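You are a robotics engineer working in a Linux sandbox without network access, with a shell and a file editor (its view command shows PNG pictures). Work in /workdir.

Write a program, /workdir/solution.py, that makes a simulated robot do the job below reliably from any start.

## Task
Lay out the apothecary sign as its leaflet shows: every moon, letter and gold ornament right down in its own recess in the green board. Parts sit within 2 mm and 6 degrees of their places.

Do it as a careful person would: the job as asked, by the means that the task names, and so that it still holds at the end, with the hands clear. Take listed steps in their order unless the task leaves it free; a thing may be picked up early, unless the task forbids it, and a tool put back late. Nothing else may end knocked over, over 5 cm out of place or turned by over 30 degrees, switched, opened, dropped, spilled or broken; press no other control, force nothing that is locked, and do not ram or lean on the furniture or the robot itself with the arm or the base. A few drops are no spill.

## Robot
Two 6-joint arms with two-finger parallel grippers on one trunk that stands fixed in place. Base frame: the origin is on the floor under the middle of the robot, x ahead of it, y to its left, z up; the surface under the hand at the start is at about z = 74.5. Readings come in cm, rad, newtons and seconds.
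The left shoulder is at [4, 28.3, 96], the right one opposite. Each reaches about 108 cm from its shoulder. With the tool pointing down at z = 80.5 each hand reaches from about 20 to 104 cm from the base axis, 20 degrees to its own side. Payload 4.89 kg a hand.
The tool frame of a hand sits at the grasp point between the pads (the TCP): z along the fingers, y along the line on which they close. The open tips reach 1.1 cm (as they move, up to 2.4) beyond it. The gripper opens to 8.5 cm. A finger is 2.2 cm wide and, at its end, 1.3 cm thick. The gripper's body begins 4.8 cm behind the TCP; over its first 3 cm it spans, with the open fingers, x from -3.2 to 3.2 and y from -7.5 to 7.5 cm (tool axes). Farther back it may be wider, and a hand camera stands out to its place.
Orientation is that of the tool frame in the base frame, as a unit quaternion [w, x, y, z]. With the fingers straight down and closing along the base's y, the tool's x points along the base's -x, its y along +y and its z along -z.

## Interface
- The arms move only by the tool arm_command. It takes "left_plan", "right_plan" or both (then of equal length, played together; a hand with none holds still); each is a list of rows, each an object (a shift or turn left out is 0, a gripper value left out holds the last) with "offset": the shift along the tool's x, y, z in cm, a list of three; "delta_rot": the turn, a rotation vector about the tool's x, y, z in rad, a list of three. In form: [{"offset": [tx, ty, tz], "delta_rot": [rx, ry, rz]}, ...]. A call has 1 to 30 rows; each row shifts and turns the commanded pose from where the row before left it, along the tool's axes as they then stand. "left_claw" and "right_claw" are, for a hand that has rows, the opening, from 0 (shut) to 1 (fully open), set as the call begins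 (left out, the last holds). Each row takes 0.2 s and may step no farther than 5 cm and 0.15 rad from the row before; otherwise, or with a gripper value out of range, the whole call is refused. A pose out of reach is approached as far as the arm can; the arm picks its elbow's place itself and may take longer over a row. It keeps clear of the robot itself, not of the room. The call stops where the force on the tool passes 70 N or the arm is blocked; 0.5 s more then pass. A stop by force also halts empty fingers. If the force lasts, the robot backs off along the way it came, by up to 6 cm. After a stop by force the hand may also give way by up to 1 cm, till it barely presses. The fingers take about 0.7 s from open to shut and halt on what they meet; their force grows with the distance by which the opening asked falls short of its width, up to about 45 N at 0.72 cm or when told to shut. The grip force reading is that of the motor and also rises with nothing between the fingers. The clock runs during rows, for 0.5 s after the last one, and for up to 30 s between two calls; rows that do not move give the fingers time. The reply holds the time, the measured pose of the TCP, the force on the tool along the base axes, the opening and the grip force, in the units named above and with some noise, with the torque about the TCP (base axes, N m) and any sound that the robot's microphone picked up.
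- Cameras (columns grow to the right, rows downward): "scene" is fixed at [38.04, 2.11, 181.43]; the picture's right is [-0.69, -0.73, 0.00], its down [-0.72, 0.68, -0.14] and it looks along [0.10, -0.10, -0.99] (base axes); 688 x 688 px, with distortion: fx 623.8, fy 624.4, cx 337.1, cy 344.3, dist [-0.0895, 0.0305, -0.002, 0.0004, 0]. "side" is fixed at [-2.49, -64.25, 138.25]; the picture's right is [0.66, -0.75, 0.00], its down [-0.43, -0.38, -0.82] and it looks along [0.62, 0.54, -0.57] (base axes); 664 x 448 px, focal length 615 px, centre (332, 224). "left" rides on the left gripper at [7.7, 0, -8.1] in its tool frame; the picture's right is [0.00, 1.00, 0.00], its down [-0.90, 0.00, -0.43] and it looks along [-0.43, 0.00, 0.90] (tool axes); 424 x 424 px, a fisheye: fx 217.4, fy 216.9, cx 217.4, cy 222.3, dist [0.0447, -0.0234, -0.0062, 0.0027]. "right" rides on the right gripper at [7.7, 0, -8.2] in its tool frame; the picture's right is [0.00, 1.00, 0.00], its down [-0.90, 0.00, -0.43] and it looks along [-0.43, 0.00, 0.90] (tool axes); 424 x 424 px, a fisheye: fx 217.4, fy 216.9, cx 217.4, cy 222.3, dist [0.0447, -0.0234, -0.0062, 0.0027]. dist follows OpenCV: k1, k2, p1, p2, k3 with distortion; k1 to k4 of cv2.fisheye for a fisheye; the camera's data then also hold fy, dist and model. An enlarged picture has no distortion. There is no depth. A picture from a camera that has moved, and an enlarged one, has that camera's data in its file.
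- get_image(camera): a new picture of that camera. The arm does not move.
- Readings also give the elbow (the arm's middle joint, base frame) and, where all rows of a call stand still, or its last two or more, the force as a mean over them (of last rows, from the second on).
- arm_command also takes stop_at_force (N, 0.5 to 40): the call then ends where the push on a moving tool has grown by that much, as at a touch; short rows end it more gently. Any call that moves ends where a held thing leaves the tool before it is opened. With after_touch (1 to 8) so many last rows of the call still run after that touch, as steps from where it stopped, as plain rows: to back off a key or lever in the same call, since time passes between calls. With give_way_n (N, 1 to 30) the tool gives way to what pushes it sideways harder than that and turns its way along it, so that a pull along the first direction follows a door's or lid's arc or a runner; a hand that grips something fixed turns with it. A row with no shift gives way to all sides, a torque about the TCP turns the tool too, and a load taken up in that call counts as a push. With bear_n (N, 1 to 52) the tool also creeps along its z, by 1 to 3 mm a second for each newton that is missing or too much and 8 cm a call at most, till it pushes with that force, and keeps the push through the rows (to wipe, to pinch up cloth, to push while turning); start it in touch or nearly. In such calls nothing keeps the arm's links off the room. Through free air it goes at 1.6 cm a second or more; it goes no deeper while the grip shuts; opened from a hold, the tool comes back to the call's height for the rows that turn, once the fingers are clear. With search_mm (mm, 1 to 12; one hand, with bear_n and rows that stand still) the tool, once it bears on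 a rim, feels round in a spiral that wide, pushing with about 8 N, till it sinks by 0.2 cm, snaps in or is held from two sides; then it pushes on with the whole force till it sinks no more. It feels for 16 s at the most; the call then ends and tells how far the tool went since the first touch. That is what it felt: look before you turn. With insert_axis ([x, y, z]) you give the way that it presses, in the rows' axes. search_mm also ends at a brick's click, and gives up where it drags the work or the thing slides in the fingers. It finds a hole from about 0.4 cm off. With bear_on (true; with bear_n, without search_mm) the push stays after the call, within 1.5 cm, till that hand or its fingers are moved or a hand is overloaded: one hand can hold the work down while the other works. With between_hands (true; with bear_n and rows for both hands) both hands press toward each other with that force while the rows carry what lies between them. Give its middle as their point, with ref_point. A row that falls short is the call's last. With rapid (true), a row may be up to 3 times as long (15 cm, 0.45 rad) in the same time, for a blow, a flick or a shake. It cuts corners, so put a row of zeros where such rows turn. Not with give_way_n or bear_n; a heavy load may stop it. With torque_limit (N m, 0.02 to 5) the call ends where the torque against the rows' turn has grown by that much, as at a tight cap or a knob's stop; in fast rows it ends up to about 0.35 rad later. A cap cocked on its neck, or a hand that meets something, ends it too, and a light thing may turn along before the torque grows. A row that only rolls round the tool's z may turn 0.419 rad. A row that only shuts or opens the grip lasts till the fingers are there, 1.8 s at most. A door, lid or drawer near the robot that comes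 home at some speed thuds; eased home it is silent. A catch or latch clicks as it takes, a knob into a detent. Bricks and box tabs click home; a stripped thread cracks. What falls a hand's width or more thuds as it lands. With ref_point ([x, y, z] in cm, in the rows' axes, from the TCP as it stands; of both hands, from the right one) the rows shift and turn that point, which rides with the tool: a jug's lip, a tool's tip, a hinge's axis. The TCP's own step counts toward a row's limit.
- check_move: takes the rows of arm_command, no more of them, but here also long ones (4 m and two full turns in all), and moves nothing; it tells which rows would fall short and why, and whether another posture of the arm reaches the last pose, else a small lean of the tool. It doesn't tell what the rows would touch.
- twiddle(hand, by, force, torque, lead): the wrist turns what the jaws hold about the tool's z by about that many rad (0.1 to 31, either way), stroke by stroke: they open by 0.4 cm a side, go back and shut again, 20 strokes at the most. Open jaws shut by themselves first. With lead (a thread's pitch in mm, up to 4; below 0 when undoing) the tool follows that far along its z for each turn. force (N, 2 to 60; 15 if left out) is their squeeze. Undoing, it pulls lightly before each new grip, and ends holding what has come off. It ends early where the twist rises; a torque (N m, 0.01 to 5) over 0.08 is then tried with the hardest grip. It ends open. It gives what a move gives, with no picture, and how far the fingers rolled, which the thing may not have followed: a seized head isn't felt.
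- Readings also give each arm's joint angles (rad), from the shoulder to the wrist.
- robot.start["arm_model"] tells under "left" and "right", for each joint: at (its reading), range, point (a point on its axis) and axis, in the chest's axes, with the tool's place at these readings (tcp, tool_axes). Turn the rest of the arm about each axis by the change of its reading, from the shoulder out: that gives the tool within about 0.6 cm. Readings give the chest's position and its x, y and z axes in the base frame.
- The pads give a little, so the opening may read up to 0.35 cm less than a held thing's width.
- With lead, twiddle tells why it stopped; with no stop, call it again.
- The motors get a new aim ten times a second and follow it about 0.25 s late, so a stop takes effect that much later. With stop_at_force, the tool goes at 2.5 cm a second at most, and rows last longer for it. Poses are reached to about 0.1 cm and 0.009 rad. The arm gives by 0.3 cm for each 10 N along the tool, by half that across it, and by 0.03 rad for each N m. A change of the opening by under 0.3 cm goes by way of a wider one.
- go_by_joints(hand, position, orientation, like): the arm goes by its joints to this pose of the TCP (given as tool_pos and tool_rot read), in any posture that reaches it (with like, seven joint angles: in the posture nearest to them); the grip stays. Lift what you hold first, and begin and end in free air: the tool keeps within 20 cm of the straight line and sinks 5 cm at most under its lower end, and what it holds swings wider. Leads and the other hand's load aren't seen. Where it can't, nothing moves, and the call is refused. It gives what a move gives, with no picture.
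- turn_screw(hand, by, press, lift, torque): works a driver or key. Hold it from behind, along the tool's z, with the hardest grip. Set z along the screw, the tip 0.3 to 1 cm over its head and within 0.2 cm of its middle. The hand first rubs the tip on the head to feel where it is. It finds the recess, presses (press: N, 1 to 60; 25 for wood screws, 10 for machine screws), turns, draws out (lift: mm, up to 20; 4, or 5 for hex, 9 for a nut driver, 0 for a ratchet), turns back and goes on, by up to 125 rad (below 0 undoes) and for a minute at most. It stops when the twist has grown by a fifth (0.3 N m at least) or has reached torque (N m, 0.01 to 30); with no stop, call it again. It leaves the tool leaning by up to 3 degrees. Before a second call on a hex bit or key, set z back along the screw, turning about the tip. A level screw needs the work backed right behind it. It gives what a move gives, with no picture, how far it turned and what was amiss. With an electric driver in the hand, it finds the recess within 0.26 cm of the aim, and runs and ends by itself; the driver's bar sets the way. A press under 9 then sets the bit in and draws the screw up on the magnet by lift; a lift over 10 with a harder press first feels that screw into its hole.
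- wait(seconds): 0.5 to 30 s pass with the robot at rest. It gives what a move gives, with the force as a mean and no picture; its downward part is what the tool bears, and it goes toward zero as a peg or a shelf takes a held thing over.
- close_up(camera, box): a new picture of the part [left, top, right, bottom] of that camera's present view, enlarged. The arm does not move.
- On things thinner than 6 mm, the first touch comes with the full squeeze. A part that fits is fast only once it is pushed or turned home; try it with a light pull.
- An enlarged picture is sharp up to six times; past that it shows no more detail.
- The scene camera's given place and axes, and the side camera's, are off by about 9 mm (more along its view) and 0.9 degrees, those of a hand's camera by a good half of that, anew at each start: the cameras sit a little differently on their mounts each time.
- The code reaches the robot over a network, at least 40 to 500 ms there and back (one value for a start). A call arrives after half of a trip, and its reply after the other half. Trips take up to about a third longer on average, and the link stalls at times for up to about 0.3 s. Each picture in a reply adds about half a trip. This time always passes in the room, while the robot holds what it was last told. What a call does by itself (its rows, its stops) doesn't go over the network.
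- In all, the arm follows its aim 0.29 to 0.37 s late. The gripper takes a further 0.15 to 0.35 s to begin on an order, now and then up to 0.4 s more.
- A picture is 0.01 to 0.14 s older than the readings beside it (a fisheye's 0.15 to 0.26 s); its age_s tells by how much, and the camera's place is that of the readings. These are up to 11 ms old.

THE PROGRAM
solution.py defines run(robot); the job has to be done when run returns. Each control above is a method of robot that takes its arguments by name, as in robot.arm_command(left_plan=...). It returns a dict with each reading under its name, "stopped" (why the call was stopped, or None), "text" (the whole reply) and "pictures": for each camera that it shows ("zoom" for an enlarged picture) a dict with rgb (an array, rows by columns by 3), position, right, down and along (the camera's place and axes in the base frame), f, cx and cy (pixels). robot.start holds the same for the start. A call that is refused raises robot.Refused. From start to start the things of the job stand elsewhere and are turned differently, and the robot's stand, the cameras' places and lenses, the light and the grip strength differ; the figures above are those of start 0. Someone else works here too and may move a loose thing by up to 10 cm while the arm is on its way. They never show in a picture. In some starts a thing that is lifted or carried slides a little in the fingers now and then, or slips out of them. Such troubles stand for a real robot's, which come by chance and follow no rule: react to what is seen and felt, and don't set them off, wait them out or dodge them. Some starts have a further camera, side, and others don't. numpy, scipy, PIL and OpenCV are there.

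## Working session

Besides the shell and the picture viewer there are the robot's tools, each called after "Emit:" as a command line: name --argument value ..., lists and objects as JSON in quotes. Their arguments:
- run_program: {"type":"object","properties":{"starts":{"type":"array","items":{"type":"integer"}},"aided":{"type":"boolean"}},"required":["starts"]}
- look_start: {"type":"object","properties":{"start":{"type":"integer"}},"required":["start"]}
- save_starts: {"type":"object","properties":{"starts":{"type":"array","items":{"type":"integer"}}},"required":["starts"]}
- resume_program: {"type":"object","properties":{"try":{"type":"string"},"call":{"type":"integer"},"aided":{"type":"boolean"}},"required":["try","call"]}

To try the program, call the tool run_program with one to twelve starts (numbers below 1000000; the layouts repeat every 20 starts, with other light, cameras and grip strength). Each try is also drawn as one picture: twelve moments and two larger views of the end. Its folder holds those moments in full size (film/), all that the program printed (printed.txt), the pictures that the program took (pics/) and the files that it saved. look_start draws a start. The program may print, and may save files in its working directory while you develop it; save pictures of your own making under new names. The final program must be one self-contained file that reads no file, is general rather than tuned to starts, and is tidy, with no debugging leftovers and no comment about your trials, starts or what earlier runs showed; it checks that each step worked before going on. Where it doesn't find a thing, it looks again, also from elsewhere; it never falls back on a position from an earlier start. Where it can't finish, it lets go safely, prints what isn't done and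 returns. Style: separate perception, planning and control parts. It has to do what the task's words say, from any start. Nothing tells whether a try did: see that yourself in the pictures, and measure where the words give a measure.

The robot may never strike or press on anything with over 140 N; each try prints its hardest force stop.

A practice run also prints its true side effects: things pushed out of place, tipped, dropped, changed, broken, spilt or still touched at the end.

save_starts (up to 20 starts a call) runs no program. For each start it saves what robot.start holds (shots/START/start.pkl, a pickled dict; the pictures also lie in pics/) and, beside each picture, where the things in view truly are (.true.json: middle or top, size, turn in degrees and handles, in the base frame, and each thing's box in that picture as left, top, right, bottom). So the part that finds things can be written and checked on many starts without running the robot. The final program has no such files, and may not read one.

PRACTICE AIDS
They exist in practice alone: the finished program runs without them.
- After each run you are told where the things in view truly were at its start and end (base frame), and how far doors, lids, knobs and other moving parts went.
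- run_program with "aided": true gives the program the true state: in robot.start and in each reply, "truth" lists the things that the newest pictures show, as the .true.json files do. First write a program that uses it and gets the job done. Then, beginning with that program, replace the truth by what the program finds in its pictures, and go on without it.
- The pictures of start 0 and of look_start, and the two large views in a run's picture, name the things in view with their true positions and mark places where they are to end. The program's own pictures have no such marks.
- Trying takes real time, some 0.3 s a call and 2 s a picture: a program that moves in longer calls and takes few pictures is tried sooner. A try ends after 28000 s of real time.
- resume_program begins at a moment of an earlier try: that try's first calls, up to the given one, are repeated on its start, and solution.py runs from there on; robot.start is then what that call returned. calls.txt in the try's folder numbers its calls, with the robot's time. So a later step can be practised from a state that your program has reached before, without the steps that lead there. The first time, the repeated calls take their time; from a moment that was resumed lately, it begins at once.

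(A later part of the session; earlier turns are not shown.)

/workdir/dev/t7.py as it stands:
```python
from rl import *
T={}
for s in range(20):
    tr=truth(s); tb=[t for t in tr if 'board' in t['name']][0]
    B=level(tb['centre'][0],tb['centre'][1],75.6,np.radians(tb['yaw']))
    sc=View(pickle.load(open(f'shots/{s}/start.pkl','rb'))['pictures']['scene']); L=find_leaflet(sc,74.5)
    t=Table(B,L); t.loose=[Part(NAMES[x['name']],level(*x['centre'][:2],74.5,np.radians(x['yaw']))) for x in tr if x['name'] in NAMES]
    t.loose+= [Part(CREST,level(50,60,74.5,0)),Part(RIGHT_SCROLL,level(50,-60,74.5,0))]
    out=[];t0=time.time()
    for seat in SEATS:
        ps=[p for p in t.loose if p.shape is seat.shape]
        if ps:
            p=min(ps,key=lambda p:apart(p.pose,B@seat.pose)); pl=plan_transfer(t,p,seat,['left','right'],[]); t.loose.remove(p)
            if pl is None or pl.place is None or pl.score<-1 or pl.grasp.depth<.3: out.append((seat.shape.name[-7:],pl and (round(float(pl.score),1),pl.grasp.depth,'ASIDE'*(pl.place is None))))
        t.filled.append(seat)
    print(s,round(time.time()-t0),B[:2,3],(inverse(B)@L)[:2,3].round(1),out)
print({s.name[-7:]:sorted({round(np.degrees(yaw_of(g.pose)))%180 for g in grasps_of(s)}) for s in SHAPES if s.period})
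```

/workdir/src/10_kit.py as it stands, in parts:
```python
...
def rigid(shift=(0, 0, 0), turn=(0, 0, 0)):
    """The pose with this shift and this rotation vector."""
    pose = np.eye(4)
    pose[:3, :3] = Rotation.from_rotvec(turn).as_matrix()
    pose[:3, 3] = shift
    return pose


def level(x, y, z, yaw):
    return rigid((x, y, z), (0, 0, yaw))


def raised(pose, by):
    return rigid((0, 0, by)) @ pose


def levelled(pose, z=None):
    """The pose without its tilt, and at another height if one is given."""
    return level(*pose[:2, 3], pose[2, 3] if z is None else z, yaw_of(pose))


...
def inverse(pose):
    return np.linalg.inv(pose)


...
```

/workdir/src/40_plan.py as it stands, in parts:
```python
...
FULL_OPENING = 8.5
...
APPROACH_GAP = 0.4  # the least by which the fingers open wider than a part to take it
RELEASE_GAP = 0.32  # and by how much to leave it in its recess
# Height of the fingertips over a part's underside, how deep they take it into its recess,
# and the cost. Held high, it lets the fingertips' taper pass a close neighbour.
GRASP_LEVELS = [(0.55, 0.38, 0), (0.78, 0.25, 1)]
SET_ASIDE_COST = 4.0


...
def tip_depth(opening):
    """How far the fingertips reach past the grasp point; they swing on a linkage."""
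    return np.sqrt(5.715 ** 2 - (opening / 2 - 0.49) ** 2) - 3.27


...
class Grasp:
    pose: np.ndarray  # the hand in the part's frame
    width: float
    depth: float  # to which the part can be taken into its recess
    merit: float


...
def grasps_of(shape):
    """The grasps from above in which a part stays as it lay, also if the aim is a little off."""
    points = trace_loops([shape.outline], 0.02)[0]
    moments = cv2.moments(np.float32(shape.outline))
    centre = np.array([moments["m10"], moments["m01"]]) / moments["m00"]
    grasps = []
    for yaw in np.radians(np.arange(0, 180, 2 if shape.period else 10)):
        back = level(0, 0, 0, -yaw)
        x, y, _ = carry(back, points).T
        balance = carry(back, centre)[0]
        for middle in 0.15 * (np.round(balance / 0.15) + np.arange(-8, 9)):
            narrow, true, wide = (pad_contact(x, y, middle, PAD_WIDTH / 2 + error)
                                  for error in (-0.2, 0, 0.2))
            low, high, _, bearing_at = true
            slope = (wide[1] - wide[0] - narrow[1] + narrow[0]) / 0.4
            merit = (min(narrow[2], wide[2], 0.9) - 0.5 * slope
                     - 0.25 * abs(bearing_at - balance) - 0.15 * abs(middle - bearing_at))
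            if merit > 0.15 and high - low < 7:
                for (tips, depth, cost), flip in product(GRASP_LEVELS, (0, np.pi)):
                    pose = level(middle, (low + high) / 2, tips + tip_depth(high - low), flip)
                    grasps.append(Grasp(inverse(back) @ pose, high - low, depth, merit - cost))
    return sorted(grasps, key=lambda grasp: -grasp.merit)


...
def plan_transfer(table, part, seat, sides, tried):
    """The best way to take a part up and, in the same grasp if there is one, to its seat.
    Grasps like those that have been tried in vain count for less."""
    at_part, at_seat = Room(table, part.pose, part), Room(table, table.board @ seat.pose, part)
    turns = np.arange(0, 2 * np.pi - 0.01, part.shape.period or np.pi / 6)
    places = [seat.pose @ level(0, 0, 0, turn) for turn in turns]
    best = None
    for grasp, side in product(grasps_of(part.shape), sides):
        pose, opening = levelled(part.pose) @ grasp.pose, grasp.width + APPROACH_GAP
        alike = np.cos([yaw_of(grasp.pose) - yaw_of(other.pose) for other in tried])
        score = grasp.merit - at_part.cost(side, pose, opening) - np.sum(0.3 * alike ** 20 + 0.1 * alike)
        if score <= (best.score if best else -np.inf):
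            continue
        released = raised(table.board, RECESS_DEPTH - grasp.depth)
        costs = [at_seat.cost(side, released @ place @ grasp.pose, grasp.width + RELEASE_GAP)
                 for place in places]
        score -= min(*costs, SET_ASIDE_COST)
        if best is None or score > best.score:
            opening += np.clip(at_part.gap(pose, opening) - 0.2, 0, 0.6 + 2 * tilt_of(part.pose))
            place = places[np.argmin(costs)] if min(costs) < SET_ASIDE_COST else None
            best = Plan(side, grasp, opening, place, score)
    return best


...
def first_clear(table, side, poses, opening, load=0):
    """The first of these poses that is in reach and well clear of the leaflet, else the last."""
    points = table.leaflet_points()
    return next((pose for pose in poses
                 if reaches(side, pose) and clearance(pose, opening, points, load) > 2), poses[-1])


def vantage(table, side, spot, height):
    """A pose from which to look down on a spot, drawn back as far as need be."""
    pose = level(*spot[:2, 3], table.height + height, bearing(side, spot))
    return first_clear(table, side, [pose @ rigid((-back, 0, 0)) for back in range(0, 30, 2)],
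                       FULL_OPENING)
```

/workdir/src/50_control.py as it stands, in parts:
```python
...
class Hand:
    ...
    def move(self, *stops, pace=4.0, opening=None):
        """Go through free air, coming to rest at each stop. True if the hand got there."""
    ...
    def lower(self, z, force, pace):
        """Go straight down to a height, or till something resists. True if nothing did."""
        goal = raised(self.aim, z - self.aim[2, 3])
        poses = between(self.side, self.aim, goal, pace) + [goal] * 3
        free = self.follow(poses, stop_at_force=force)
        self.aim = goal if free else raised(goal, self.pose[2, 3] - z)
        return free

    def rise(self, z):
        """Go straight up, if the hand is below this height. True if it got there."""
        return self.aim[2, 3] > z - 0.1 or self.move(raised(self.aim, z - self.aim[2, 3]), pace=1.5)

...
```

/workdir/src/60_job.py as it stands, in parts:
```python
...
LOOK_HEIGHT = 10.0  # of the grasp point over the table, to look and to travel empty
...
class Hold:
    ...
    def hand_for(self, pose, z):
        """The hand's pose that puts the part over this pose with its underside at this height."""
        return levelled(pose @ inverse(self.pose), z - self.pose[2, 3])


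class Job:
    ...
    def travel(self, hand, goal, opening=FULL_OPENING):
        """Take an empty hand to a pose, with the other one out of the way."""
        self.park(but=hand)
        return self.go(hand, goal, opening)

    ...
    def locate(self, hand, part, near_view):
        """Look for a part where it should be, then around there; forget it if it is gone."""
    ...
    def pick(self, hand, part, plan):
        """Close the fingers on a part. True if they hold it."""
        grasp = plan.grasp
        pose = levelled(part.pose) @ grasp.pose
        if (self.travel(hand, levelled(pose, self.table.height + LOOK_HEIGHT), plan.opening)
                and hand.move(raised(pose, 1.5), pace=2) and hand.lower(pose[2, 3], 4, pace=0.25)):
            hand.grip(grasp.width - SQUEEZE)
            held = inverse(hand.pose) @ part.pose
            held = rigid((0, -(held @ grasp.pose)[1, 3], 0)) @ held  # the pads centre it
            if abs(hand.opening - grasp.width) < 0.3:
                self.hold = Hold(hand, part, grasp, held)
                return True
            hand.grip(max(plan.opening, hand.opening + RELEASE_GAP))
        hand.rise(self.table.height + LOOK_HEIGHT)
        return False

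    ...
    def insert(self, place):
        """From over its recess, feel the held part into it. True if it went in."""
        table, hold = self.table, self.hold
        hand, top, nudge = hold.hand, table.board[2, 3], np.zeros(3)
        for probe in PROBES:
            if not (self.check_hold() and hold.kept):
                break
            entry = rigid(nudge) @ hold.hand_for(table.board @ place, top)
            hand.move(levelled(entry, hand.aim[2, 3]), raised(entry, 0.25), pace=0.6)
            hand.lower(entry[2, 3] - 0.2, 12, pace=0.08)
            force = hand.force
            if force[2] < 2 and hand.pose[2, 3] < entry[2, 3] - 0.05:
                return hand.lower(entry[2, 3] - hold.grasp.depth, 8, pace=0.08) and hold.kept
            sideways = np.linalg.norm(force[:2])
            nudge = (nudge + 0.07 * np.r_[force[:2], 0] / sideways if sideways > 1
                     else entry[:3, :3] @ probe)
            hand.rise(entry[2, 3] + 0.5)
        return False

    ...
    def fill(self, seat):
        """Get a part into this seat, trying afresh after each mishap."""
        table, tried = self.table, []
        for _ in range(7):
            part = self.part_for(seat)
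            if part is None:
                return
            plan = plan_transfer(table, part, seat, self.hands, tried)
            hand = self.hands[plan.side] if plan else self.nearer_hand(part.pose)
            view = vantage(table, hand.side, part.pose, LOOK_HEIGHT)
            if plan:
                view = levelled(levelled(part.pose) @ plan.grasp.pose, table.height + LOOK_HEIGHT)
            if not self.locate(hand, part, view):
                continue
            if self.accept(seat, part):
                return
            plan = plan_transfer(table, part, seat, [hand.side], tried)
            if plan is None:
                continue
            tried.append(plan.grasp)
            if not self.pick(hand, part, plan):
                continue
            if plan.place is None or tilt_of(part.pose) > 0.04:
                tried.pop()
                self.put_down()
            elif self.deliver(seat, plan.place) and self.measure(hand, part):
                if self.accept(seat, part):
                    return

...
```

View /workdir/shots/16/pics/000_scene.png

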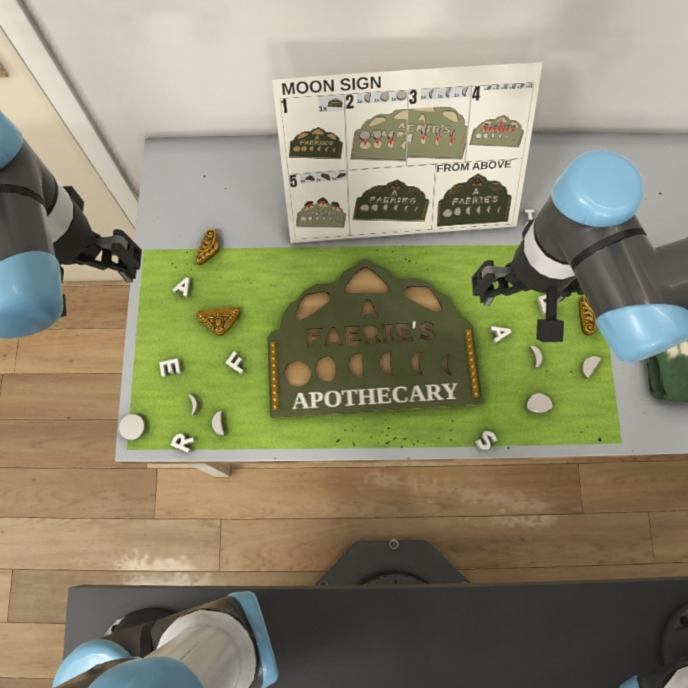

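```bash
cd /workdir && python3 - <<'E'
import re
def sub(f,a,b):
    s=open(f).read(); assert s.count(a)==1,(f,a,s.count(a)); open(f,'w').write(s.replace(a,b))
P='src/40_plan.py'; J='src/60_job.py'; K='src/10_kit.py'
sub(P,'''# Height of the fingertips over a part's underside, how deep they take it into its recess,
# and the cost. Held high, it lets the fingertips' taper pass a close neighbour.
GRASP_LEVELS = [(0.55, 0.38, 0), (0.78, 0.25, 1)]
''','''# Height of the fingertips over a part's underside, how deep they take it into its recess,
# the hand's lean and the cost. Held high, it lets the fingertips' taper pass a close
# neighbour; a leaning hand gets it away from the leaflet, but only to set it aside.
GRASP_STYLES = [(0.55, 0.38, 0, 0), (0.78, 0.25, 0, 1), (0.6, 0, 0.3, 0.5), (0.6, 0, -0.3, 0.5)]
''')
sub(P,'''            if merit > 0.15 and high - low < 7:
                for (tips, depth, cost), flip in product(GRASP_LEVELS, (0, np.pi)):
                    pose = level(middle, (low + high) / 2, tips + tip_depth(high - low), flip)
                    grasps.append(Grasp(inverse(back) @ pose, high - low, depth, merit - cost))
''','''            if merit < -0.15 or high - low > 7:
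                continue
            for (tips, depth, lean, cost), flip in product(GRASP_STYLES, (0, np.pi)):
                pose = (inverse(back) @ level(middle, (low + high) / 2, tips, flip)
                        @ rigid(turn=(0, lean, 0)) @ rigid((0, 0, tip_depth(high - low))))
                grasps.append(Grasp(pose, high - low, depth if merit > 0.15 else 0, merit - cost))
''')
sub(P,"    depth: float  # to which the part can be taken into its recess\n","    depth: float  # to which the part can be taken into its recess; 0 if not at all\n")
sub(P,'''        pose, opening = levelled(part.pose) @ grasp.pose, grasp.width + APPROACH_GAP
''','''        if best and grasp.merit - (0 if grasp.depth else SET_ASIDE_COST) < best.score:
            continue
        pose, opening = levelled(part.pose) @ grasp.pose, grasp.width + APPROACH_GAP
''')
sub(P,'''        score = grasp.merit - at_part.cost(side, pose, opening) - np.sum(0.3 * alike ** 20 + 0.1 * alike)
''','''        score = grasp.merit - np.sum(0.3 * alike ** 20 + 0.1 * (alike + 1))
        score -= at_part.cost(side, pose, opening)
''')
sub(P,'''                 for place in places]
''','''                 if grasp.depth else np.inf for place in places]
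''')
sub(K,'''def levelled(pose, z=None):''','''def lifted_to(pose, z):
    return raised(pose, z - pose[2, 3])


def levelled(pose, z=None):''')
sub(J,"        return levelled(pose @ inverse(self.pose), z - self.pose[2, 3])","        return levelled(pose, z) @ inverse(self.pose)")
sub(J,"self.travel(hand, levelled(pose, self.table.height + LOOK_HEIGHT), plan.opening)","self.travel(hand, lifted_to(pose, self.table.height + LOOK_HEIGHT), plan.opening)")
sub(J,"held = inverse(hand.pose) @ part.pose","held = inverse(hand.pose) @ levelled(part.pose)")
sub(J,"hand.move(levelled(entry, hand.aim[2, 3]), raised","hand.move(lifted_to(entry, hand.aim[2, 3]), raised")
sub(J,'''            view = vantage(table, hand.side, part.pose, LOOK_HEIGHT)
            if plan:
                view = levelled(levelled(part.pose) @ plan.grasp.pose, table.height + LOOK_HEIGHT)
            if not self.locate(hand, part, view):
''','''            views = [vantage(table, hand.side, part.pose, LOOK_HEIGHT)]
            if plan:
                views.insert(0, levelled(part.pose @ plan.grasp.pose, table.height + LOOK_HEIGHT))
            if not self.locate(hand, part, first_clear(table, hand.side, views, FULL_OPENING)):
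''')
C='src/50_control.py'
sub(C,"goal = raised(self.aim, z - self.aim[2, 3])","goal = lifted_to(self.aim, z)")
sub(C,"self.move(raised(self.aim, z - self.aim[2, 3]), pace=1.5)","self.move(lifted_to(self.aim, z), pace=1.5)")
E
dev/mk.sh; timeout 550 python3 dev/t7.py
```

```text
0 13 [61.2 -7.5] [ 2.2 20.1] [('etter I', (-1.3, 0.38, '')), ('etter E', (-1.3, 0.38, '')), ('etter A', (-1.4, 0.38, '')), ('d crest', (-2.7, 0.25, ''))]
1 5 [64.9 -2.5] [ 1.2 17.1] [('etter I', (-1.3, 0.38, '')), ('etter E', (-1.5, 0.38, '')), ('etter A', (-1.3, 0.38, '')), ('d crest', (-2.7, 0.25, ''))]
2 6 [67.1 -7.6] [-2.3 20.9] [('etter I', (-1.4, 0.38, '')), ('etter E', (-1.3, 0.38, '')), ('etter F', (-1.1, 0.38, '')), ('etter A', (-1.5, 0.38, '')), ('d crest', (-2.8, 0.25, ''))]
3 5 [56.2 -2.5] [ 5.8 20.1] [('etter I', (-1.2, 0.38, '')), ('etter E', (-1.3, 0.38, '')), ('etter A', (-1.1, 0.38, '')), ('d crest', (-2.6, 0.25, ''))]
4 4 [56.2  2.5] [-0.2 21.1] [('etter I', (-1.4, 0.38, '')), ('etter E', (-1.3, 0.38, '')), ('etter A', (-1.2, 0.38, '')), ('d crest', (-2.6, 0.25, ''))]
5 4 [66.6 -2.5] [ 0.5 21.1] [('etter I', (-1.5, 0.38, '')), ('etter E', (-1.4, 0.38, '')), ('etter A', (-1.3, 0.38, '')), ('d crest', (-2.7, 0.25, ''))]
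6 4 [50.3  4.9] [-3.7 17.6] [('etter I', (-1.2, 0.38, '')), ('etter E', (-1.0, 0.38, '')), ('etter A', (-1.2, 0.38, '')), ('d crest', (-2.6, 0.25, ''))]
7 6 [ 57.1 -11.8] [20.   2.8] [('etter I', (-1.4, 0.38, '')), ('etter E', (-1.2, 0.38, '')), ('etter A', (-1.5, 0.38, '')), ('d crest', (-2.5, 0.25, ''))]
8 6 [53.7  1.5] [-3.8 20. ] [('etter I', (-1.2, 0.38, '')), ('etter E', (-1.1, 0.38, '')), ('etter A', (-1.2, 0.38, '')), ('d crest', (-2.6, 0.25, ''))]
9 5 [69.   2.7] [ 9.7 17. ] [('etter I', (-1.7, 0.38, '')), ('etter E', (-1.4, 0.38, '')), ('etter A', (-1.4, 0.38, '')), ('d crest', (-2.7, 0.25, ''))]
10 6 [61.2  7.5] [ 3.8 19.1] [('etter I', (-1.5, 0.38, '')), ('etter E', (-1.2, 0.38, '')), ('etter A', (-1.3, 0.38, '')), ('d crest', (-2.6, 0.25, ''))]
11 5 [58.   9.7] [ 9.6 21. ] [('etter I', (-1.5, 0.38, '')), ('etter E', (-1.2, 0.38, '')), ('etter A', (-1.3, 0.38, '')), ('d crest', (-2.6, 0.25, ''))]
12 5 [66.2  7.5] [ 0.5 21.5] [('etter I', (-1.6, 0.38, '')), ('etter E', (-1.3, 0.38, '')), ('etter A', (-1.4, 0.38, '')), ('d crest', (-2.7, 0.25, ''))]
13 5 [60.8  3.3] [ 3.3 17.9] [('etter I', (-1.4, 0.38, '')), ('etter E', (-1.2, 0.38, '')), ('etter A', (-1.2, 0.38, '')), ('d crest', (-2.6, 0.25, ''))]
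14 5 [68.3  6.2] [-3.2 17.8] [('rescent', (-3.9, 0.38, 'ASIDE')), ('etter I', (-1.5, 0.38, '')), ('etter E', (-1.3, 0.38, '')), ('etter A', (-1.5, 0.38, '')), ('d crest', (-2.7, 0.25, '')), (' scroll', (-1.5, 0.38, ''))]
15 5 [51.2  7.5] [-7.2 17.8] [('etter I', (-1.2, 0.38, '')), ('etter E', (-1.1, 0.38, '')), ('etter A', (-1.2, 0.38, '')), ('d crest', (-2.5, 0.25, ''))]
16 4 [58.4  7.8] [ 7.7 17.6] [('etter I', (-4.5, 0, 'ASIDE')), ('etter E', (-1.2, 0.38, '')), ('etter A', (-1.4, 0.38, '')), ('d crest', (-2.6, 0.25, ''))]
17 5 [63.7  6.8] [ 1.3 16.7] [('etter I', (-1.4, 0.38, '')), ('etter E', (-1.2, 0.38, '')), ('etter A', (-1.4, 0.38, '')), ('d crest', (-2.7, 0.25, ''))]
18 5 [61.2 -7.5] [-1.2 22.5] [('etter I', (-1.4, 0.38, '')), ('etter E', (-1.3, 0.38, '')), ('etter A', (-1.2, 0.38, '')), ('d crest', (-2.7, 0.25, ''))]
19 4 [60.1 14. ] [ 7.9 15.8] [('etter I', (-1.3, 0.38, '')), ('etter E', (-1.2, 0.38, '')), ('etter A', (-1.4, 0.38, '')), ('d crest', (-2.6, 0.25, ''))]
{'lf moon': [0, 2, 4, 80, 82, 84, 86, 88, 90, 92, 94, 96, 98, 100, 176, 178], 'us moon': [0, 2, 4, 6, 8, 10, 12, 14, 16, 18, 20, 22, 74, 76, 78, 80, 82, 84, 86, 88, 90, 92, 94, 96, 98, 100, 102, 104, 106, 158, 160, 162, 164, 166, 168, 170, 172, 174, 176, 178], 'rescent': [0, 2, 84, 88, 90, 92, 96, 178], 'etter S': [0, 2, 4, 6, 8, 20, 22, 24, 26, 28, 30, 32, 34, 36, 38, 40, 42, 44, 46, 48, 50, 52, 54, 56, 98, 100, 102, 104, 106, 108, 132, 134, 136, 152, 154, 156, 158, 160, 162, 164, 166, 168, 170, 172, 174, 176, 178], 'etter A': [0, 22, 24, 26, 28, 68, 70, 110, 112, 152, 154, 156, 158], 'etter E': [0, 2, 36, 38, 86, 88, 90, 92, 94, 142, 144, 178], 'etter I': [0, 2, 24, 26, 28, 30, 88, 90, 92, 150, 152, 154, 156, 178], 'etter R': [0, 2, 4, 6, 8, 10, 32, 34, 36, 38, 40, 42, 58, 90, 92, 142, 144, 146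, 148, 150, 152, 154, 156, 158, 160, 178], 'etter F': [0, 2, 4, 6, 8, 10, 46, 48, 74, 78, 86, 88, 90, 142, 144, 178], 'd crest': [0, 2, 172, 174, 176, 178], ' scroll': [136, 142, 144, 146, 148, 150, 152]}
```

Emit:
run_program --starts '[5,16]'

```text
start 5: the program ran to its end; ended at 875 s after 415 calls; force stops 0; side effects: none; picture: runs/012_start5/film.png
truly, at the start (base frame, cm): recessed sign board middle [66.6, -2.5, 75.2], turned -90.0 degrees; full moon middle [58.2, 35.3, 75.1], turned -13.0 degrees; gibbous moon middle [54.9, -36.6, 75.1], turned -77.0 degrees; half moon middle [60.6, -43.0, 75.1], turned -78.0 degrees; thick crescent moon middle [49.2, 19.0, 75.1], turned -2.0 degrees; crescent moon middle [58.8, -25.4, 75.1], turned 88.0 degrees; thin crescent moon middle [64.8, 28.8, 75.1], turned -67.0 degrees; sign letter a middle [70.5, 31.1, 75.1], turned -82.0 degrees; sign letter f middle [61.5, 21.5, 75.1], turned -73.0 degrees; sign letter a middle [47.9, -34.0, 75.1], turned 173.0 degrees; sign letter e middle [64.3, 34.5, 75.1], turned -178.0 degrees; sign letter r middle [53.4, 29.5, 75.1], turned 79.0 degrees; sign letter i middle [67.1, -35.5, 75.1], turned 108.0 degrees; sign letter e middle [69.9, -24.8, 75.1], turned -4.0 degrees; sign letter s middle [49.1, -26.8, 75.1], turned 169.0 degrees; gold scroll middle [74.1, -31.9, 75.2], turned -7.0 degrees
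truly, at the end (base frame, cm): recessed sign board middle [66.6, -2.5, 75.2], turned -90.0 degrees; full moon middle [59.8, 10.4, 75.7], turned -135.0 degrees; gibbous moon middle [60.5, 5.7, 75.7], turned -91.0 degrees; half moon middle [60.6, 0.4, 75.7], turned -90.0 degrees; thick crescent moon middle [60.6, -4.7, 75.7], turned -90.0 degrees; crescent moon middle [60.3, -10.0, 75.7], turned -89.0 degrees; thin crescent moon middle [59.9, -15.1, 75.7], turned -90.0 degrees; sign letter a middle [66.1, 4.0, 75.7], turned -90.0 degrees; sign letter f middle [66.1, 7.2, 75.7], turned -89.0 degrees; sign letter a middle [70.9, -2.6, 75.7], turned -89.0 degrees; sign letter e middle [66.1, 0.6, 75.7], turned -90.0 degrees; sign letter r middle [66.1, -2.8, 75.7], turned -90.0 degrees; sign letter i middle [66.1, -5.6, 75.7], turned -90.0 degrees; sign letter e middle [66.1, -8.5, 75.7], turned -90.0 degrees; sign letter s middle [66.1, -12.4, 75.7], turned -90.0 degrees; gold scroll middle [72.1, 7.3, 75.8], turned -91.0 degrees
.86 y-90.2 t0.0) q0.80
[414] leaflet (85.33 -3.67 74.52 y-92.6 t0.0)
[415] review (66.63 -2.45 75.62 y-90.0 t0.0) [] 0.95/0.8 0.97/0.5 0.97/0.9 0.94/0.3 0.95/0.9 0.96/0.9 0.94/0.2 0.94/0.7 0.94/0.1 0.92/0.3 0.95/0.3 0.94/0.4 0.94/0.2 0.94/0.4 0.86/0.6 0.70/0.7 0.88/0.7
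The sign is laid out.
cpu 133
...................................................................................................
...................................................................................................
...................................................................................................
...................................................................................................
...................................................................................................
...................................................................................................
...................................................................................................
...................................................................................................
...................................................................................................
...................................................................................................
...................................................................................................
...................................................................................................
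...................................................................................................
...................................................................................................
...................................................................................................
...................................................................................................
...................................................................................................
...................................................................................................
...................................................................................................
...................................................................................................
...................................................................................................
...................................................................................................

start 16: the program ran to its end; ended at 845 s after 407 calls; force stops 0; side effects: none; picture: runs/012_start16/film.png
truly, at the start (base frame, cm): recessed sign board middle [58.4, 7.8, 75.2], turned -87.0 degrees; full moon middle [41.9, 48.6, 75.1], turned -145.0 degrees; gibbous moon middle [45.3, -20.6, 75.1], turned -180.0 degrees; half moon middle [51.9, -30.1, 75.1], turned -129.0 degrees; thick crescent moon middle [42.4, 33.9, 75.1], turned -81.0 degrees; crescent moon middle [53.5, -21.0, 75.1], turned 98.0 degrees; thin crescent moon middle [45.9, 38.2, 75.1], turned 104.0 degrees; sign letter a middle [67.4, 41.2, 75.1], turned -115.0 degrees; sign letter f middle [53.1, 30.9, 75.1], turned -34.0 degrees; sign letter a middle [57.9, -15.1, 75.1],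 turned -169.0 degrees; sign letter e middle [52.3, 42.7, 75.1], turned -168.0 degrees; sign letter r middle [39.4, 39.7, 75.1], turned -22.0 degrees; sign letter i middle [80.3, -22.5, 75.1], turned 91.0 degrees; sign letter e middle [63.1, -23.9, 75.1], turned -78.0 degrees; sign letter s middle [39.1, -11.1, 75.1], turned 47.0 degrees; gold scroll middle [61.0, -30.9, 75.2], turned 148.0 degrees
truly, at the end (base frame, cm): recessed sign board middle [58.2, 7.8, 75.2], turned -87.0 degrees; full moon middle [50.9, 20.5, 75.7], turned 93.0 degrees; gibbous moon middle [51.7, 15.7, 75.7], turned -88.0 degrees; half moon middle [52.1, 10.5, 75.7], turned -87.0 degrees; thick crescent moon middle [52.3, 5.3, 75.7], turned -87.0 degrees; crescent moon middle [52.4, 0.1, 75.7], turned -87.0 degrees; thin crescent moon middle [52.0, -5.1, 75.7], turned -86.0 degrees; sign letter a middle [57.4, 14.3, 75.7], turned -87.0 degrees; sign letter f middle [57.2, 17.5, 75.7], turned -87.0 degrees; sign letter a middle [62.5, 7.9, 75.7], turned -88.0 degrees; sign letter e middle [57.6, 10.9, 75.7], turned -87.0 degrees; sign letter r middle [57.7, 7.6, 75.7], turned -87.0 degrees; sign letter i middle [57.9, 4.7, 75.7], turned -87.0 degrees; sign letter e middle [58.0, 1.9, 75.7], turned -87.0 degrees; sign letter s middle [58.1, -2.1, 75.7], turned -87.0 degrees; gold scroll middle [63.2, 17.9, 75.8], turned -87.0 degrees
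75.86 y-87.6 t0.0) q0.81
[406] leaflet (77.33 1.33 74.52 y-86.9 t0.0)
[407] review (58.22 7.83 75.62 y-87.5 t0.0) [] 0.96/0.4 0.97/0.3 0.97/0.8 0.94/0.7 0.95/0.2 0.96/1.0 0.94/0.4 0.94/0.7 0.96/0.1 0.96/0.4 0.96/0.6 0.96/0.4 0.95/0.7 0.94/0.6 0.78/0.2 0.68/0.6 0.90/0.8
The sign is laid out.
cpu 124
...................................................................................................
...................................................................................................
...................................................................................................
...................................................................................................
...................................................................................................
...................................................................................................
...................................................................................................
...................................................................................................
...................................................................................................
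...................................................................................................
...................................................................................................
...................................................................................................
...................................................................................................
...................................................................................................
...................................................................................................
...................................................................................................
...................................................................................................
...................................................................................................
...................................................................................................
...................................................................................................
...................................................................................................
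...................................................................................................
```

```bash
ls /workdir/runs
```

```text
003_start5
004_start5
005_start5
006_start0
006_start1
006_start2
006_start3
006_start4
006_start5
006_start6
006_start7
006_start8
006_start9
007_start5
008_start5
009_start5
010_start5
011_start5
012_start16
012_start5
```

```bash
cd /workdir; cp -r src /tmp/src_v2; grep -v '^\.\.\.' runs/012_start5/printed.txt | cut -c1-170
```

```text
[3] find_board (68.04 -1.75 77.24 y-89.4 t0.0) q0.77
[3] leaflet (88.00 -3.00 74.50 y-92.6 t0.0)
[16] mount [-7.68 -0.01  8.22] [-0.01  0.1   0.  ]
[16] find_board (65.94 -2.28 76.47 y-90.0 t0.0) q0.82
[16] calib [0.31 0.19 1.01] [-0.07 -0.27 -0.08] (66.58 -2.40 75.68 y-90.1 t0.0) 0.025
[31] mount [-7.69 -0.    8.14] [0.01 0.07 0.  ]
[31] find_board (66.47 -2.26 75.76 y-89.8 t0.0) q0.80
[31] calib [-0.16  0.15  0.28] [ 0.37 -0.23  0.18] (66.63 -2.45 75.57 y-90.0 t0.0) 0.026
[34] find_board (68.02 -1.79 77.10 y-89.4 t0.0) q0.72
[34] CAM left [[0.999988, 0.001363, -0.004634, 0.312692], [-0.001358, 0.999998, 0.001245, 0.170009], [0.004636, -0.001239, 0.999988, 1.060272], [0.0, 0.0, 0.0, 1.0]] [[-0
[34] CAM right [[0.999987, -0.003146, -0.004078, -0.159723], [0.00312, 0.999975, -0.006393, 0.178276], [0.004098, 0.00638, 0.999971, 0.230899], [0.0, 0.0, 0.0, 1.0]] [[-0
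[34] CAM scene [[0.999869, -0.009726, 0.012958, -0.61239], [0.009413, 0.999668, 0.023997, -0.91649], [-0.013187, -0.023872, 0.999628, 0.529964], [0.0, 0.0, 0.0, 1.0]] [[1
[35] find_board (66.65 -2.41 75.74 y-90.1 t0.0) q0.78
[35] leaflet (85.33 -3.67 74.52 y-92.6 t0.0)
[43] SURVEY 17 []
[45] PLAN half moon (60.59 -42.85 74.52 y-78.5 t0.0) right g(0.00 -0.00 2.96 y90.0 t0.0) w2.20 o3.20 m0.90 s-0.39 
[51]   STOP stopped in row 12 (right hand): the held thing left the tool; the commanded pose is now th w 1.31 (63.46 -19.84 80.59 y5.4 t0.1)
[52]   MOVE MISSED (66.23 0.57 80.49 y-0.1 t0.1) (63.45 -19.89 80.57 y5.4 t0.2)
[55]   LOST
[57]   SPOT False 5 right half moon (63.47 -19.91 74.52 y-84.6 t0.0) -> (63.47 -19.91 74.52 y-84.6 t0.0)
[59]   SPOT True 14 right half moon (63.47 -19.91 74.52 y-84.6 t0.0) -> (61.95 -30.67 74.52 y-87.8 t0.0)
[59] PLAN half moon (61.95 -30.67 74.52 y-87.8 t0.0) right g(0.00 -0.00 2.96 y90.0 t0.0) w2.20 o3.20 m0.90 s-0.91 
[66]   board (66.62 -2.42 75.62 y-90.0 t0.0) q0.75 n585 d [-0.4 -0.2]
[68]   hold (0.11 0.03 -3.05 y-89.9 t0.3) l0.70 d [1.0 0.4] 0.1 w 2.2 25.5
[70]   lower 12 [-0.1 0.1] short 0.2 [0.1 -0.1 -0.2]
[71]   lower 8 [-0.2 0.2] short 0.1 [-0.1 -0.1 -0.1]
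[76]   measure right half moon (60.63 0.55 75.09 y-89.8 t0.9) d [-0.7 -0.1 -0.4] l 0.92
[76]   seated
[78] PLAN gibbous moon (54.91 -36.54 74.52 y-77.1 t0.0) right g(-0.00 0.00 2.88 y90.0 t0.0) w3.30 o4.30 m0.74 s-0.58 
[85]   board (66.64 -2.43 75.62 y-90.0 t0.0) q0.79 n447 d [0.2 -0.1]
[88]   hold (-0.00 0.02 -2.87 y-89.4 t0.1) l0.73 d [0.1 0.2] 0.8 w 3.31 24.9
[90]   lower 12 [-0.0 0.2] short -0.2 [-0.1 0.0 -0.1]
[91]   lower 8 [0.3 0.2] short 0.5 [0.0 -0.1 -0.2]
[96]   measure right gibbous moon (60.48 5.80 75.14 y-90.8 t1.1) d [0.2 0.5 0.2] l 0.87
[96]   seated
[99] PLAN full moon (58.10 35.47 74.52 y0.9 t0.0) left g(-0.00 0.00 2.73 y30.0 t0.0) w4.40 o5.40 m0.64 s-0.59 
[106]   board (66.59 -2.43 75.62 y-90.1 t0.0) q0.85 n315 d [-0.5 0.0]
[108]   hold (0.02 0.04 -2.74 y-29.7 t0.2) l0.68 d [0.2 0.3] 0.0 w 4.37 25.3
[110]   lower 12 [-0.3 -0.2] short -1.0 [1.7 0.0 0.3]
[111]   lower 8 [-0.1 -0.1] short -1.0 [0.3 0.0 -0.3]
[116]   measure left full moon (59.83 10.55 75.15 y-119.0 t0.7) d [-0.5 -0.0 0.2] l 0.85
[116]   seated
[118] PLAN thin crescent (64.71 28.95 74.52 y-67.2 t0.0) left g(-0.11 0.00 2.99 y90.0 t0.0) w0.98 o1.98 m0.72 s-0.72 
[125]   board (66.63 -2.37 75.62 y-90.1 t0.0) q0.85 n369 d [0.3 0.7]
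[127]   hold (0.02 -0.06 -2.99 y-89.4 t0.3) l0.41 d [0.4 0.7] 0.8 w 1.0 31.6
[129]   lower 12 [0.0 -0.3] short 0.4 [0.2 0.2 0.3]
[130]   lower 8 [-0.3 -0.3] short -0.1 [0.1 0.4 -0.4]
[135]   measure left thin crescent (59.81 -14.97 75.12 y-90.3 t0.7) d [-0.3 -0.4 -0.1] l 0.91
[135]   seated
[138] PLAN crescent (58.84 -25.38 74.52 y87.8 t0.0) right g(-0.14 0.15 2.99 y-92.0 t0.0) w1.33 o2.33 m0.74 s-0.65 
[146]   board (66.60 -2.47 75.62 y-90.0 t0.0) q0.81 n482 d [-0.3 -1.1]
[148]   hold (0.11 0.17 -2.91 y91.7 t0.1) l0.40 d [-0.0 0.2] -0.6 w 1.31 26.4
[150]   lower 12 [0.2 0.1] short -0.4 [0.3 0.4 0.1]
[151]   lower 8 [0.0 -0.1] short -0.6 [0.2 -0.1 -0.1]
[156]   measure right crescent (60.33 -9.92 75.10 y-89.4 t0.8) d [-0.4 -0.1 -0.3] l 0.91
[156]   seated
[159] PLAN thick crescent (49.17 19.11 74.52 y-2.1 t0.0) left g(-0.10 0.00 2.98 y90.0 t0.0) w1.72 o2.72 m0.83 s-0.49 
[166]   board (66.61 -2.37 75.62 y-89.9 t0.0) q0.76 n493 d [0.2 0.9]
[168]   hold (-0.06 -0.04 -3.01 y-89.3 t0.1) l0.64 d [-0.1 0.6] 0.7 w 1.73 23.7
[170]   lower 12 [0.2 0.4] short -0.1 [0.1 -0.0 -0.2]
[171]   lower 8 [0.2 0.5] short 0.8 [-0.3 0.2 -0.1]
[176]   measure left thick crescent (60.58 -4.63 75.10 y-90.5 t2.0) d [-0.8 -0.1 -0.2] l 0.87
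[176]   seated
[179] PLAN letter S (49.12 -26.72 74.52 y168.7 t0.0) right g(0.01 0.02 2.88 y156.0 t0.0) w3.25 o4.25 m0.75 s-0.50 
[186]   board (66.60 -2.41 75.62 y-90.1 t0.0) q0.72 n316 d [-0.4 -0.4]
[188]   SLID hold (0.26 0.05 -2.84 y-156.9 t0.1) l0.47 d [3.2 0.3] -0.8 w 3.24 24.3
[188]   INSERT FAILED
[188]   free_spot (63.55 -25.31 74.52 y-90.1 t0.0)
[191]   TOUCH 3 [-0.4 -0.4] short 3.6 [-0.2 -0.1 0.1]
[193]   PUT DOWN
[195] PLAN letter S (63.56 -25.37 74.52 y-89.8 t0.0) right g(0.01 0.02 2.88 y-24.0 t0.0) w3.25 o4.25 m0.75 s-1.10 
[202]   board (66.65 -2.46 75.62 y-90.1 t0.0) q0.70 n367 d [0.5 -0.6]
[204]   hold (-0.01 0.02 -2.83 y24.1 t0.2) l0.56 d [0.3 0.3] -0.0 w 3.24 24.9
[206]   lower 12 [-0.2 -0.1] short 0.7 [-0.1 -0.1 -0.3]
[207]   lower 8 [-0.1 -0.1] short 0.3 [0.0 0.1 -0.2]
[212]   measure right letter S (66.13 -12.32 75.16 y-90.0 t0.7) d [-0.1 0.1 0.3] l 0.88
[212]   seated
[215] PLAN letter A (70.51 31.20 74.52 y-81.8 t0.0) left g(0.18 -1.02 2.92 y70.0 t0.0) w2.80 o3.80 m0.69 s-0.75 
[223]   board (66.57 -2.36 75.62 y-90.0 t0.0) q0.75 n440 d [-0.8 1.0]
[225]   hold (0.99 0.53 -2.85 y-70.8 t0.1) l0.45 d [0.8 0.2] -0.7 w 2.77 24.9
[227]   lower 12 [0.2 -0.3] short -0.2 [0.0 -0.2 -0.2]
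[228]   lower 8 [0.3 -0.1] short -0.2 [0.2 -0.2 -0.0]
[233]   measure left letter A (66.06 4.09 75.17 y-90.0 t0.2) d [-0.2 -0.2 0.5] l 0.92
[233]   seated
[236] PLAN letter E (69.87 -24.66 74.52 y-4.2 t0.0) right g(-0.15 0.00 2.88 y0.0 t0.0) w3.30 o4.30 m0.89 s-0.62 
[243]   board (66.66 -2.45 75.62 y-90.0 t0.0) q0.72 n355 d [0.9 -0.9]
[245]   hold (0.18 0.03 -2.88 y0.1 t0.2) l0.49 d [-0.0 0.3] 0.0 w 3.31 26.0
[247]   lower 12 [0.4 0.8] short -0.2 [0.3 0.2 -0.2]
[248]   lower 8 [0.1 -0.2] short -0.3 [0.1 0.1 0.0]
[253]   measure right letter E (66.15 -8.41 75.10 y-89.9 t0.5) d [-0.1 -0.4 -0.3] l 0.91
[253]   seated
[255] PLAN letter I (67.08 -35.42 74.52 y107.9 t0.0) right g(0.00 0.00 2.88 y180.0 t0.0) w3.30 o4.30 m0.90 s-1.44 
[262]   board (66.60 -2.42 75.62 y-90.1 t0.0) q0.69 n300 d [-0.7 0.3]
[264]   hold (-0.02 0.03 -2.86 y-179.7 t0.0) l0.42 d [0.4 0.3] 0.1 w 3.27 31.0
[266]   lower 12 [-0.2 -0.2] short -0.4 [0.1 0.1 0.2]
[267]   lower 8 [-0.2 0.1] short -0.4 [0.0 0.2 -0.1]
[272]   measure right letter I (66.07 -5.48 75.07 y-90.2 t1.2) d [-0.2 0.6 -0.5] l 0.90
[272]   seated
[275] PLAN letter R (53.32 29.64 74.52 y78.8 t0.0) left g(0.00 0.00 2.88 y0.0 t0.0) w3.30 o4.30 m0.76 s-0.64 
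[282]   board (66.62 -2.43 75.62 y-90.0 t0.0) q0.71 n299 d [0.2 -0.1]
[284]   hold (-0.01 0.04 -2.91 y0.0 t0.3) l0.57 d [0.1 0.4] -0.2 w 3.25 28.3
[286]   lower 12 [0.6 -0.1] short -0.3 [-0.0 -0.0 -0.1]
[287]   lower 8 [0.5 -0.3] short 0.4 [-0.2 0.0 -0.1]
[292]   measure left letter R (66.15 -2.65 75.20 y-90.0 t0.8) d [0.3 0.4 0.8] l 0.92
[292]   seated
[294] PLAN letter E (64.27 34.56 74.52 y-178.0 t0.0) left g(-0.75 0.00 2.88 y180.0 t0.0) w3.30 o4.30 m0.79 s-1.42 
[301]   board (66.54 -2.37 75.62 y-90.1 t0.0) q0.73 n241 d [-0.7 0.6]
[303]   hold (-0.72 0.05 -2.83 y179.8 t0.3) l0.60 d [0.5 0.5] -0.1 w 3.26 28.5
[305]   lower 12 [0.3 0.0] short -0.1 [0.2 -0.3 0.1]
[306]   lower 8 [-0.1 0.0] short 0.2 [0.1 -0.1 -0.1]
[311]   measure left letter E (66.05 0.73 75.16 y-90.2 t0.6) d [0.1 0.1 0.4] l 0.92
[311]   seated
[313] PLAN letter F (61.49 21.55 74.52 y-73.0 t0.0) left g(-0.90 0.00 2.88 y0.0 t0.0) w3.30 o4.30 m0.51 s-0.92 
[320]   board (66.65 -2.45 75.62 y-89.7 t0.0) q0.77 n169 d [0.4 -0.9]
[322]   hold (0.97 0.03 -2.94 y-0.2 t0.1) l0.43 d [0.0 0.4] -0.4 w 3.3 25.9
[324]   lower 12 [0.9 0.0] short 0.4 [-0.0 0.0 -0.1]
[325]   lower 8 [1.0 0.1] short 0.4 [-0.0 0.0 0.1]
[330]   measure left letter F (66.17 7.24 75.13 y-89.5 t0.5) d [0.7 -0.1 0.0] l 0.94
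[330]   seated
[333] PLAN letter A (47.89 -33.97 74.52 y173.2 t0.0) right g(-0.33 -0.60 2.92 y110.0 t0.0) w2.79 o3.79 m0.17 s-1.30 
[340]   board (66.61 -2.42 75.62 y-90.0 t0.0) q0.72 n172 d [-0.4 0.0]
[343]   hold (0.49 -0.48 -2.86 y-110.9 t0.2) l0.33 d [0.1 0.4] -1.2 w 2.83 24.5
[345]   lower 12 [0.2 0.4] short -0.1 [0.0 -0.0 -0.3]
[346]   lower 8 [0.2 -0.7] short 0.0 [0.1 0.5 -0.0]
[351]   measure right letter A (70.91 -2.47 75.17 y-89.3 t1.6) d [0.0 -0.5 0.5] l 0.87
[351]   seated
[354] PLAN gold crest (81.21 25.29 74.52 y135.5 t0.0) left g(0.01 0.10 2.90 y176.0 t0.0) w4.80 o5.80 m-0.15 s-3.06 
[361]   board (66.56 -2.35 75.62 y-90.4 t0.0) q0.75 n100 d [-0.4 0.0]
[363]   hold (-0.01 0.12 -2.94 y-175.7 t0.2) l0.55 d [0.2 0.3] 0.1 w 4.82 25.2
[365]   lower 12 [0.2 -0.1] short 0.4 [-0.0 -0.3 0.3]
[366]   lower 8 [0.2 0.2] short -0.1 [-0.0 -0.7 -0.2]
[371]   measure left gold crest (76.16 -2.30 75.25 y-90.1 t2.5) d [-0.1 1.2 1.2] l 0.60 0.60
[371]   seated
[374] PLAN left gold scroll (74.07 -31.78 74.52 y-7.2 t0.0) right g(-0.06 0.63 2.86 y34.0 t0.0) w3.43 o4.43 m0.78 s-0.83 
[381]   board (66.58 -2.42 75.62 y-90.3 t0.0) q0.75 n88 d [-0.0 -0.6]
[383]   hold (-0.32 -0.53 -2.93 y-33.9 t0.1) l0.66 d [-0.0 0.2] 0.1 w 3.4 25.4
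[385]   lower 12 [-0.0 0.3] short 0.4 [-0.1 1.2 1.1]
[386]   lower 8 [-0.2 0.3] short 0.0 [-0.0 0.8 -0.5]
[391]   measure right left gold scroll (72.09 7.41 75.13 y-90.6 t8.5) d [-0.1 0.5 0.1] l 0.72
[391]   seated
[394] PLAN right gold scroll (69.04 21.13 74.52 y-104.2 t0.0) left g(0.09 0.67 2.85 y146.0 t0.0) w3.52 o4.52 m0.66 s-0.97 
[401]   board (66.58 -2.39 75.62 y-90.2 t0.0) q0.82 n89 d [0.3 0.4]
[404]   hold (-0.29 0.71 -2.88 y-146.2 t0.2) l0.57 d [0.0 1.1] -0.0 w 3.43 19.0
[406]   lower 12 [0.1 -0.2] short 0.3 [-0.3 0.1 -0.0]
[407]   lower 8 [0.2 -0.1] short 0.1 [-0.3 0.2 -0.2]
[412]   measure left right gold scroll (72.09 -12.25 75.10 y-90.5 t3.8) d [0.6 -0.2 -0.2] l 0.76
[412]   seated
[414] find_board (66.63 -2.44 75.86 y-90.2 t0.0) q0.80
[414] leaflet (85.33 -3.67 74.52 y-92.6 t0.0)
[415] review (66.63 -2.45 75.62 y-90.0 t0.0) [] 0.95/0.8 0.97/0.5 0.97/0.9 0.94/0.3 0.95/0.9 0.96/0.9 0.94/0.2 0.94/0.7 0.94/0.1 0.92/0.3 0.95/0.3 0.94/0.4 0.94/0.2 0.94/
The sign is laid out.
cpu 133
```

View /workdir/runs/012_start5/film.png

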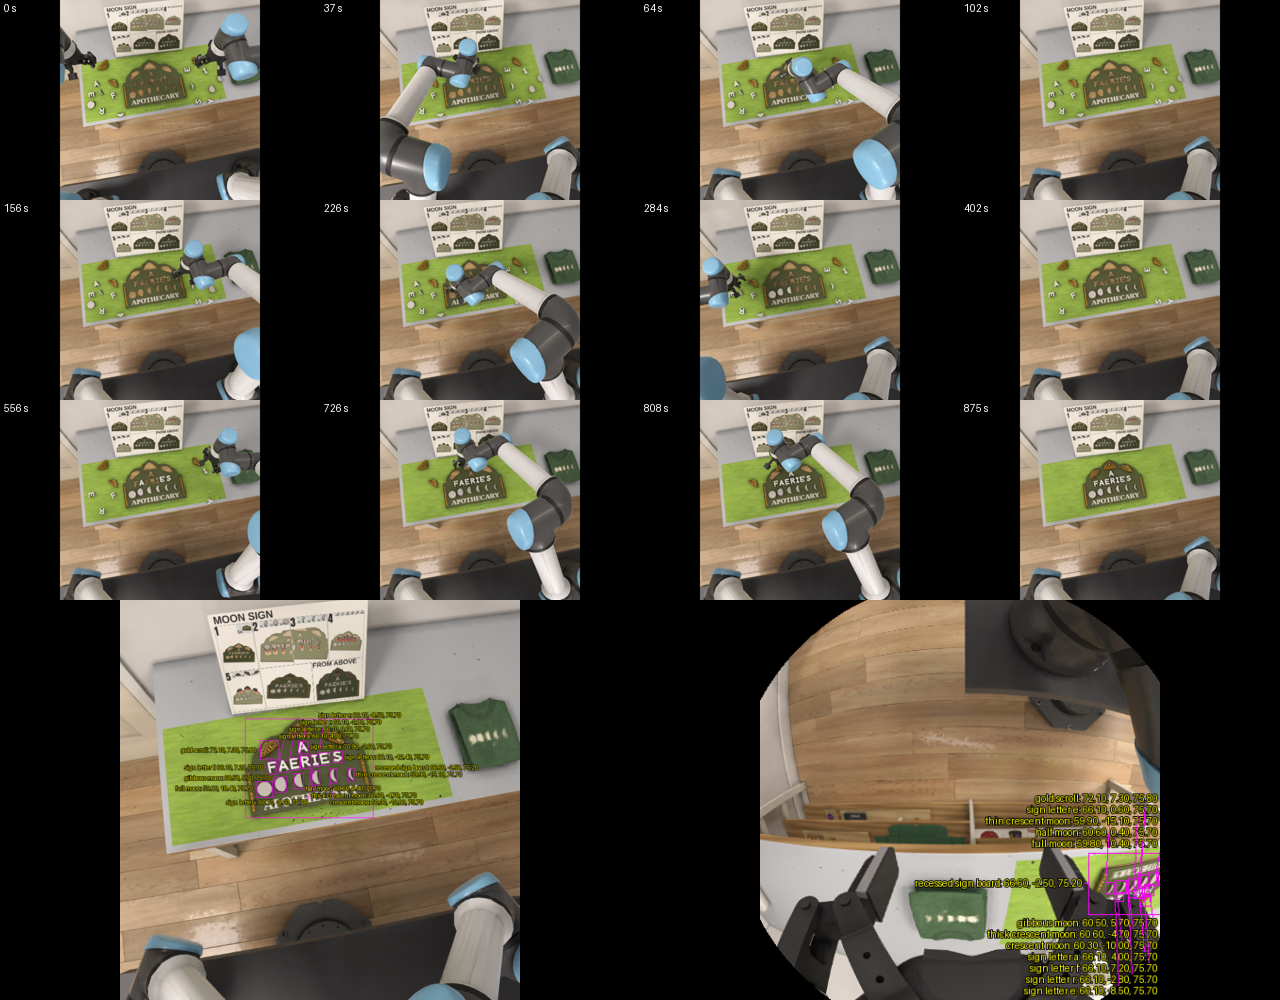

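```bash
cd /workdir; cat > dev/odd.py <<'E'
# prints only the unusual lines of run logs
import sys,re,glob
for d in sorted(sum([glob.glob('runs/'+a) for a in sys.argv[1:]],[])):
    print('==',d); last=''
    for l in open(d+'/printed.txt'):
        l=l.rstrip()
        if l.startswith('...') or 'CAM' in l or 'mount' in l or 'leaflet (' in l: continue
        f=lambda p:[float(x) for x in re.search(p,l).groups()]
        odd=True
        if 'find_board' in l: odd=f(r'q(\S+)')[0]<0.62
        elif 'calib [' in l: odd=float(l.split()[-1])>0.04
        elif 'SURVEY 17 []' in l or l.endswith('  seated'): odd=False
        elif 'PLAN' in l:
            odd='ASIDE' in l or 'None' in l; last=l
        elif '  board (' in l:
            q,a,b=f(r'q(\S+) n\d+ d \[(\S+) (\S+)\]'); odd=q<0.63 or max(abs(a),abs(b))>1.6
        elif '  hold (' in l:
            q,a,b,y=f(r' l(\S+) d \[(\S+) (\S+)\] (\S+)'); odd=q<0.25 or max(abs(a),abs(b))>1.2 or (abs(y)>2 and 'full' not in last)
        elif '  lower' in l:
            odd=max(map(abs,f(r'\[(\S+) (\S+) (\S+)\]$')))>1.9
        elif '  measure' in l:
            t,a,b,c=f(r' t(\S+)\) d \[(\S+) (\S+) (\S+)\]'); lk=float(l.split()[-1]); g='gold' in l
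            odd=max(abs(a),abs(b))>1.6 or abs(c)>0.9 or lk<(0.62 if g else .78) or (t>3.2 and not g)
        elif 'review' in l:
            v=[tuple(map(float,x.split('/'))) for x in l.split('] ')[-1].split()]
            l=l[:l.rindex('] ')+1]+' min l %.2f max d %.1f'%(min(x[0] for x in v),max(x[1] for x in v)) if v else l
        if odd:
            if last and last!=l and l.split('] ')[-1].startswith(' '): print(last[:150])
            if 'PLAN' in l or l.split('] ')[-1].startswith(' '): last=''
            print(l[:190])
E
python3 dev/odd.py 012_start16; ls runs/012_start16/film runs/012_start16/pics | tail -5
```

```text
== runs/012_start16
[56]   lower 12 [1.3 0.4] short 1.2 [-0.8 0.1 2.1]
[61]   lower 8 [0.1 0.6] short 2.8 [-0.9 -0.3 4.6]
[159]   hold (0.20 -0.06 -3.05 y-91.2 t0.1) l0.57 d [1.3 0.5] -1.4 w 1.75 26.7
[264]   lower 8 [1.1 -0.3] short 2.6 [-1.5 0.8 4.7]
[344]   lower 8 [0.5 0.0] short 1.3 [-1.7 0.7 4.0]
[349]   measure left gold crest (67.79 8.33 75.30 y-87.6 t3.5) d [-0.3 0.5 1.8] l 0.88
[332] PLAN gold crest (60.69 34.54 74.52 y98.7 t0.0) left g(0.01 0.10 2.90 y-4.0 t0.0) w4.80 o5.80 m-0.15 s-2.72
[349]   NOT SEATED
[355]   measure left gold crest (67.77 8.30 75.17 y-87.7 t4.8) d [-0.4 3.1 -4.5] l 0.71
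[370]   lower 12 [0.6 -0.0] short 0.7 [-0.8 -1.4 3.7]
[380]   measure right left gold scroll (63.29 17.93 74.96 y-87.7 t9.6) d [0.3 0.5 -1.6] l 0.73
[394]   lower 12 [0.6 -0.7] short 0.7 [-0.8 0.5 2.4]
[407] review (58.22 7.83 75.62 y-87.5 t0.0) [] min l 0.68 max d 1.0
The sign is laid out.
cpu 124
454_zoom.png
456_scene.json
456_scene.png
457_zoom.json
457_zoom.png
```

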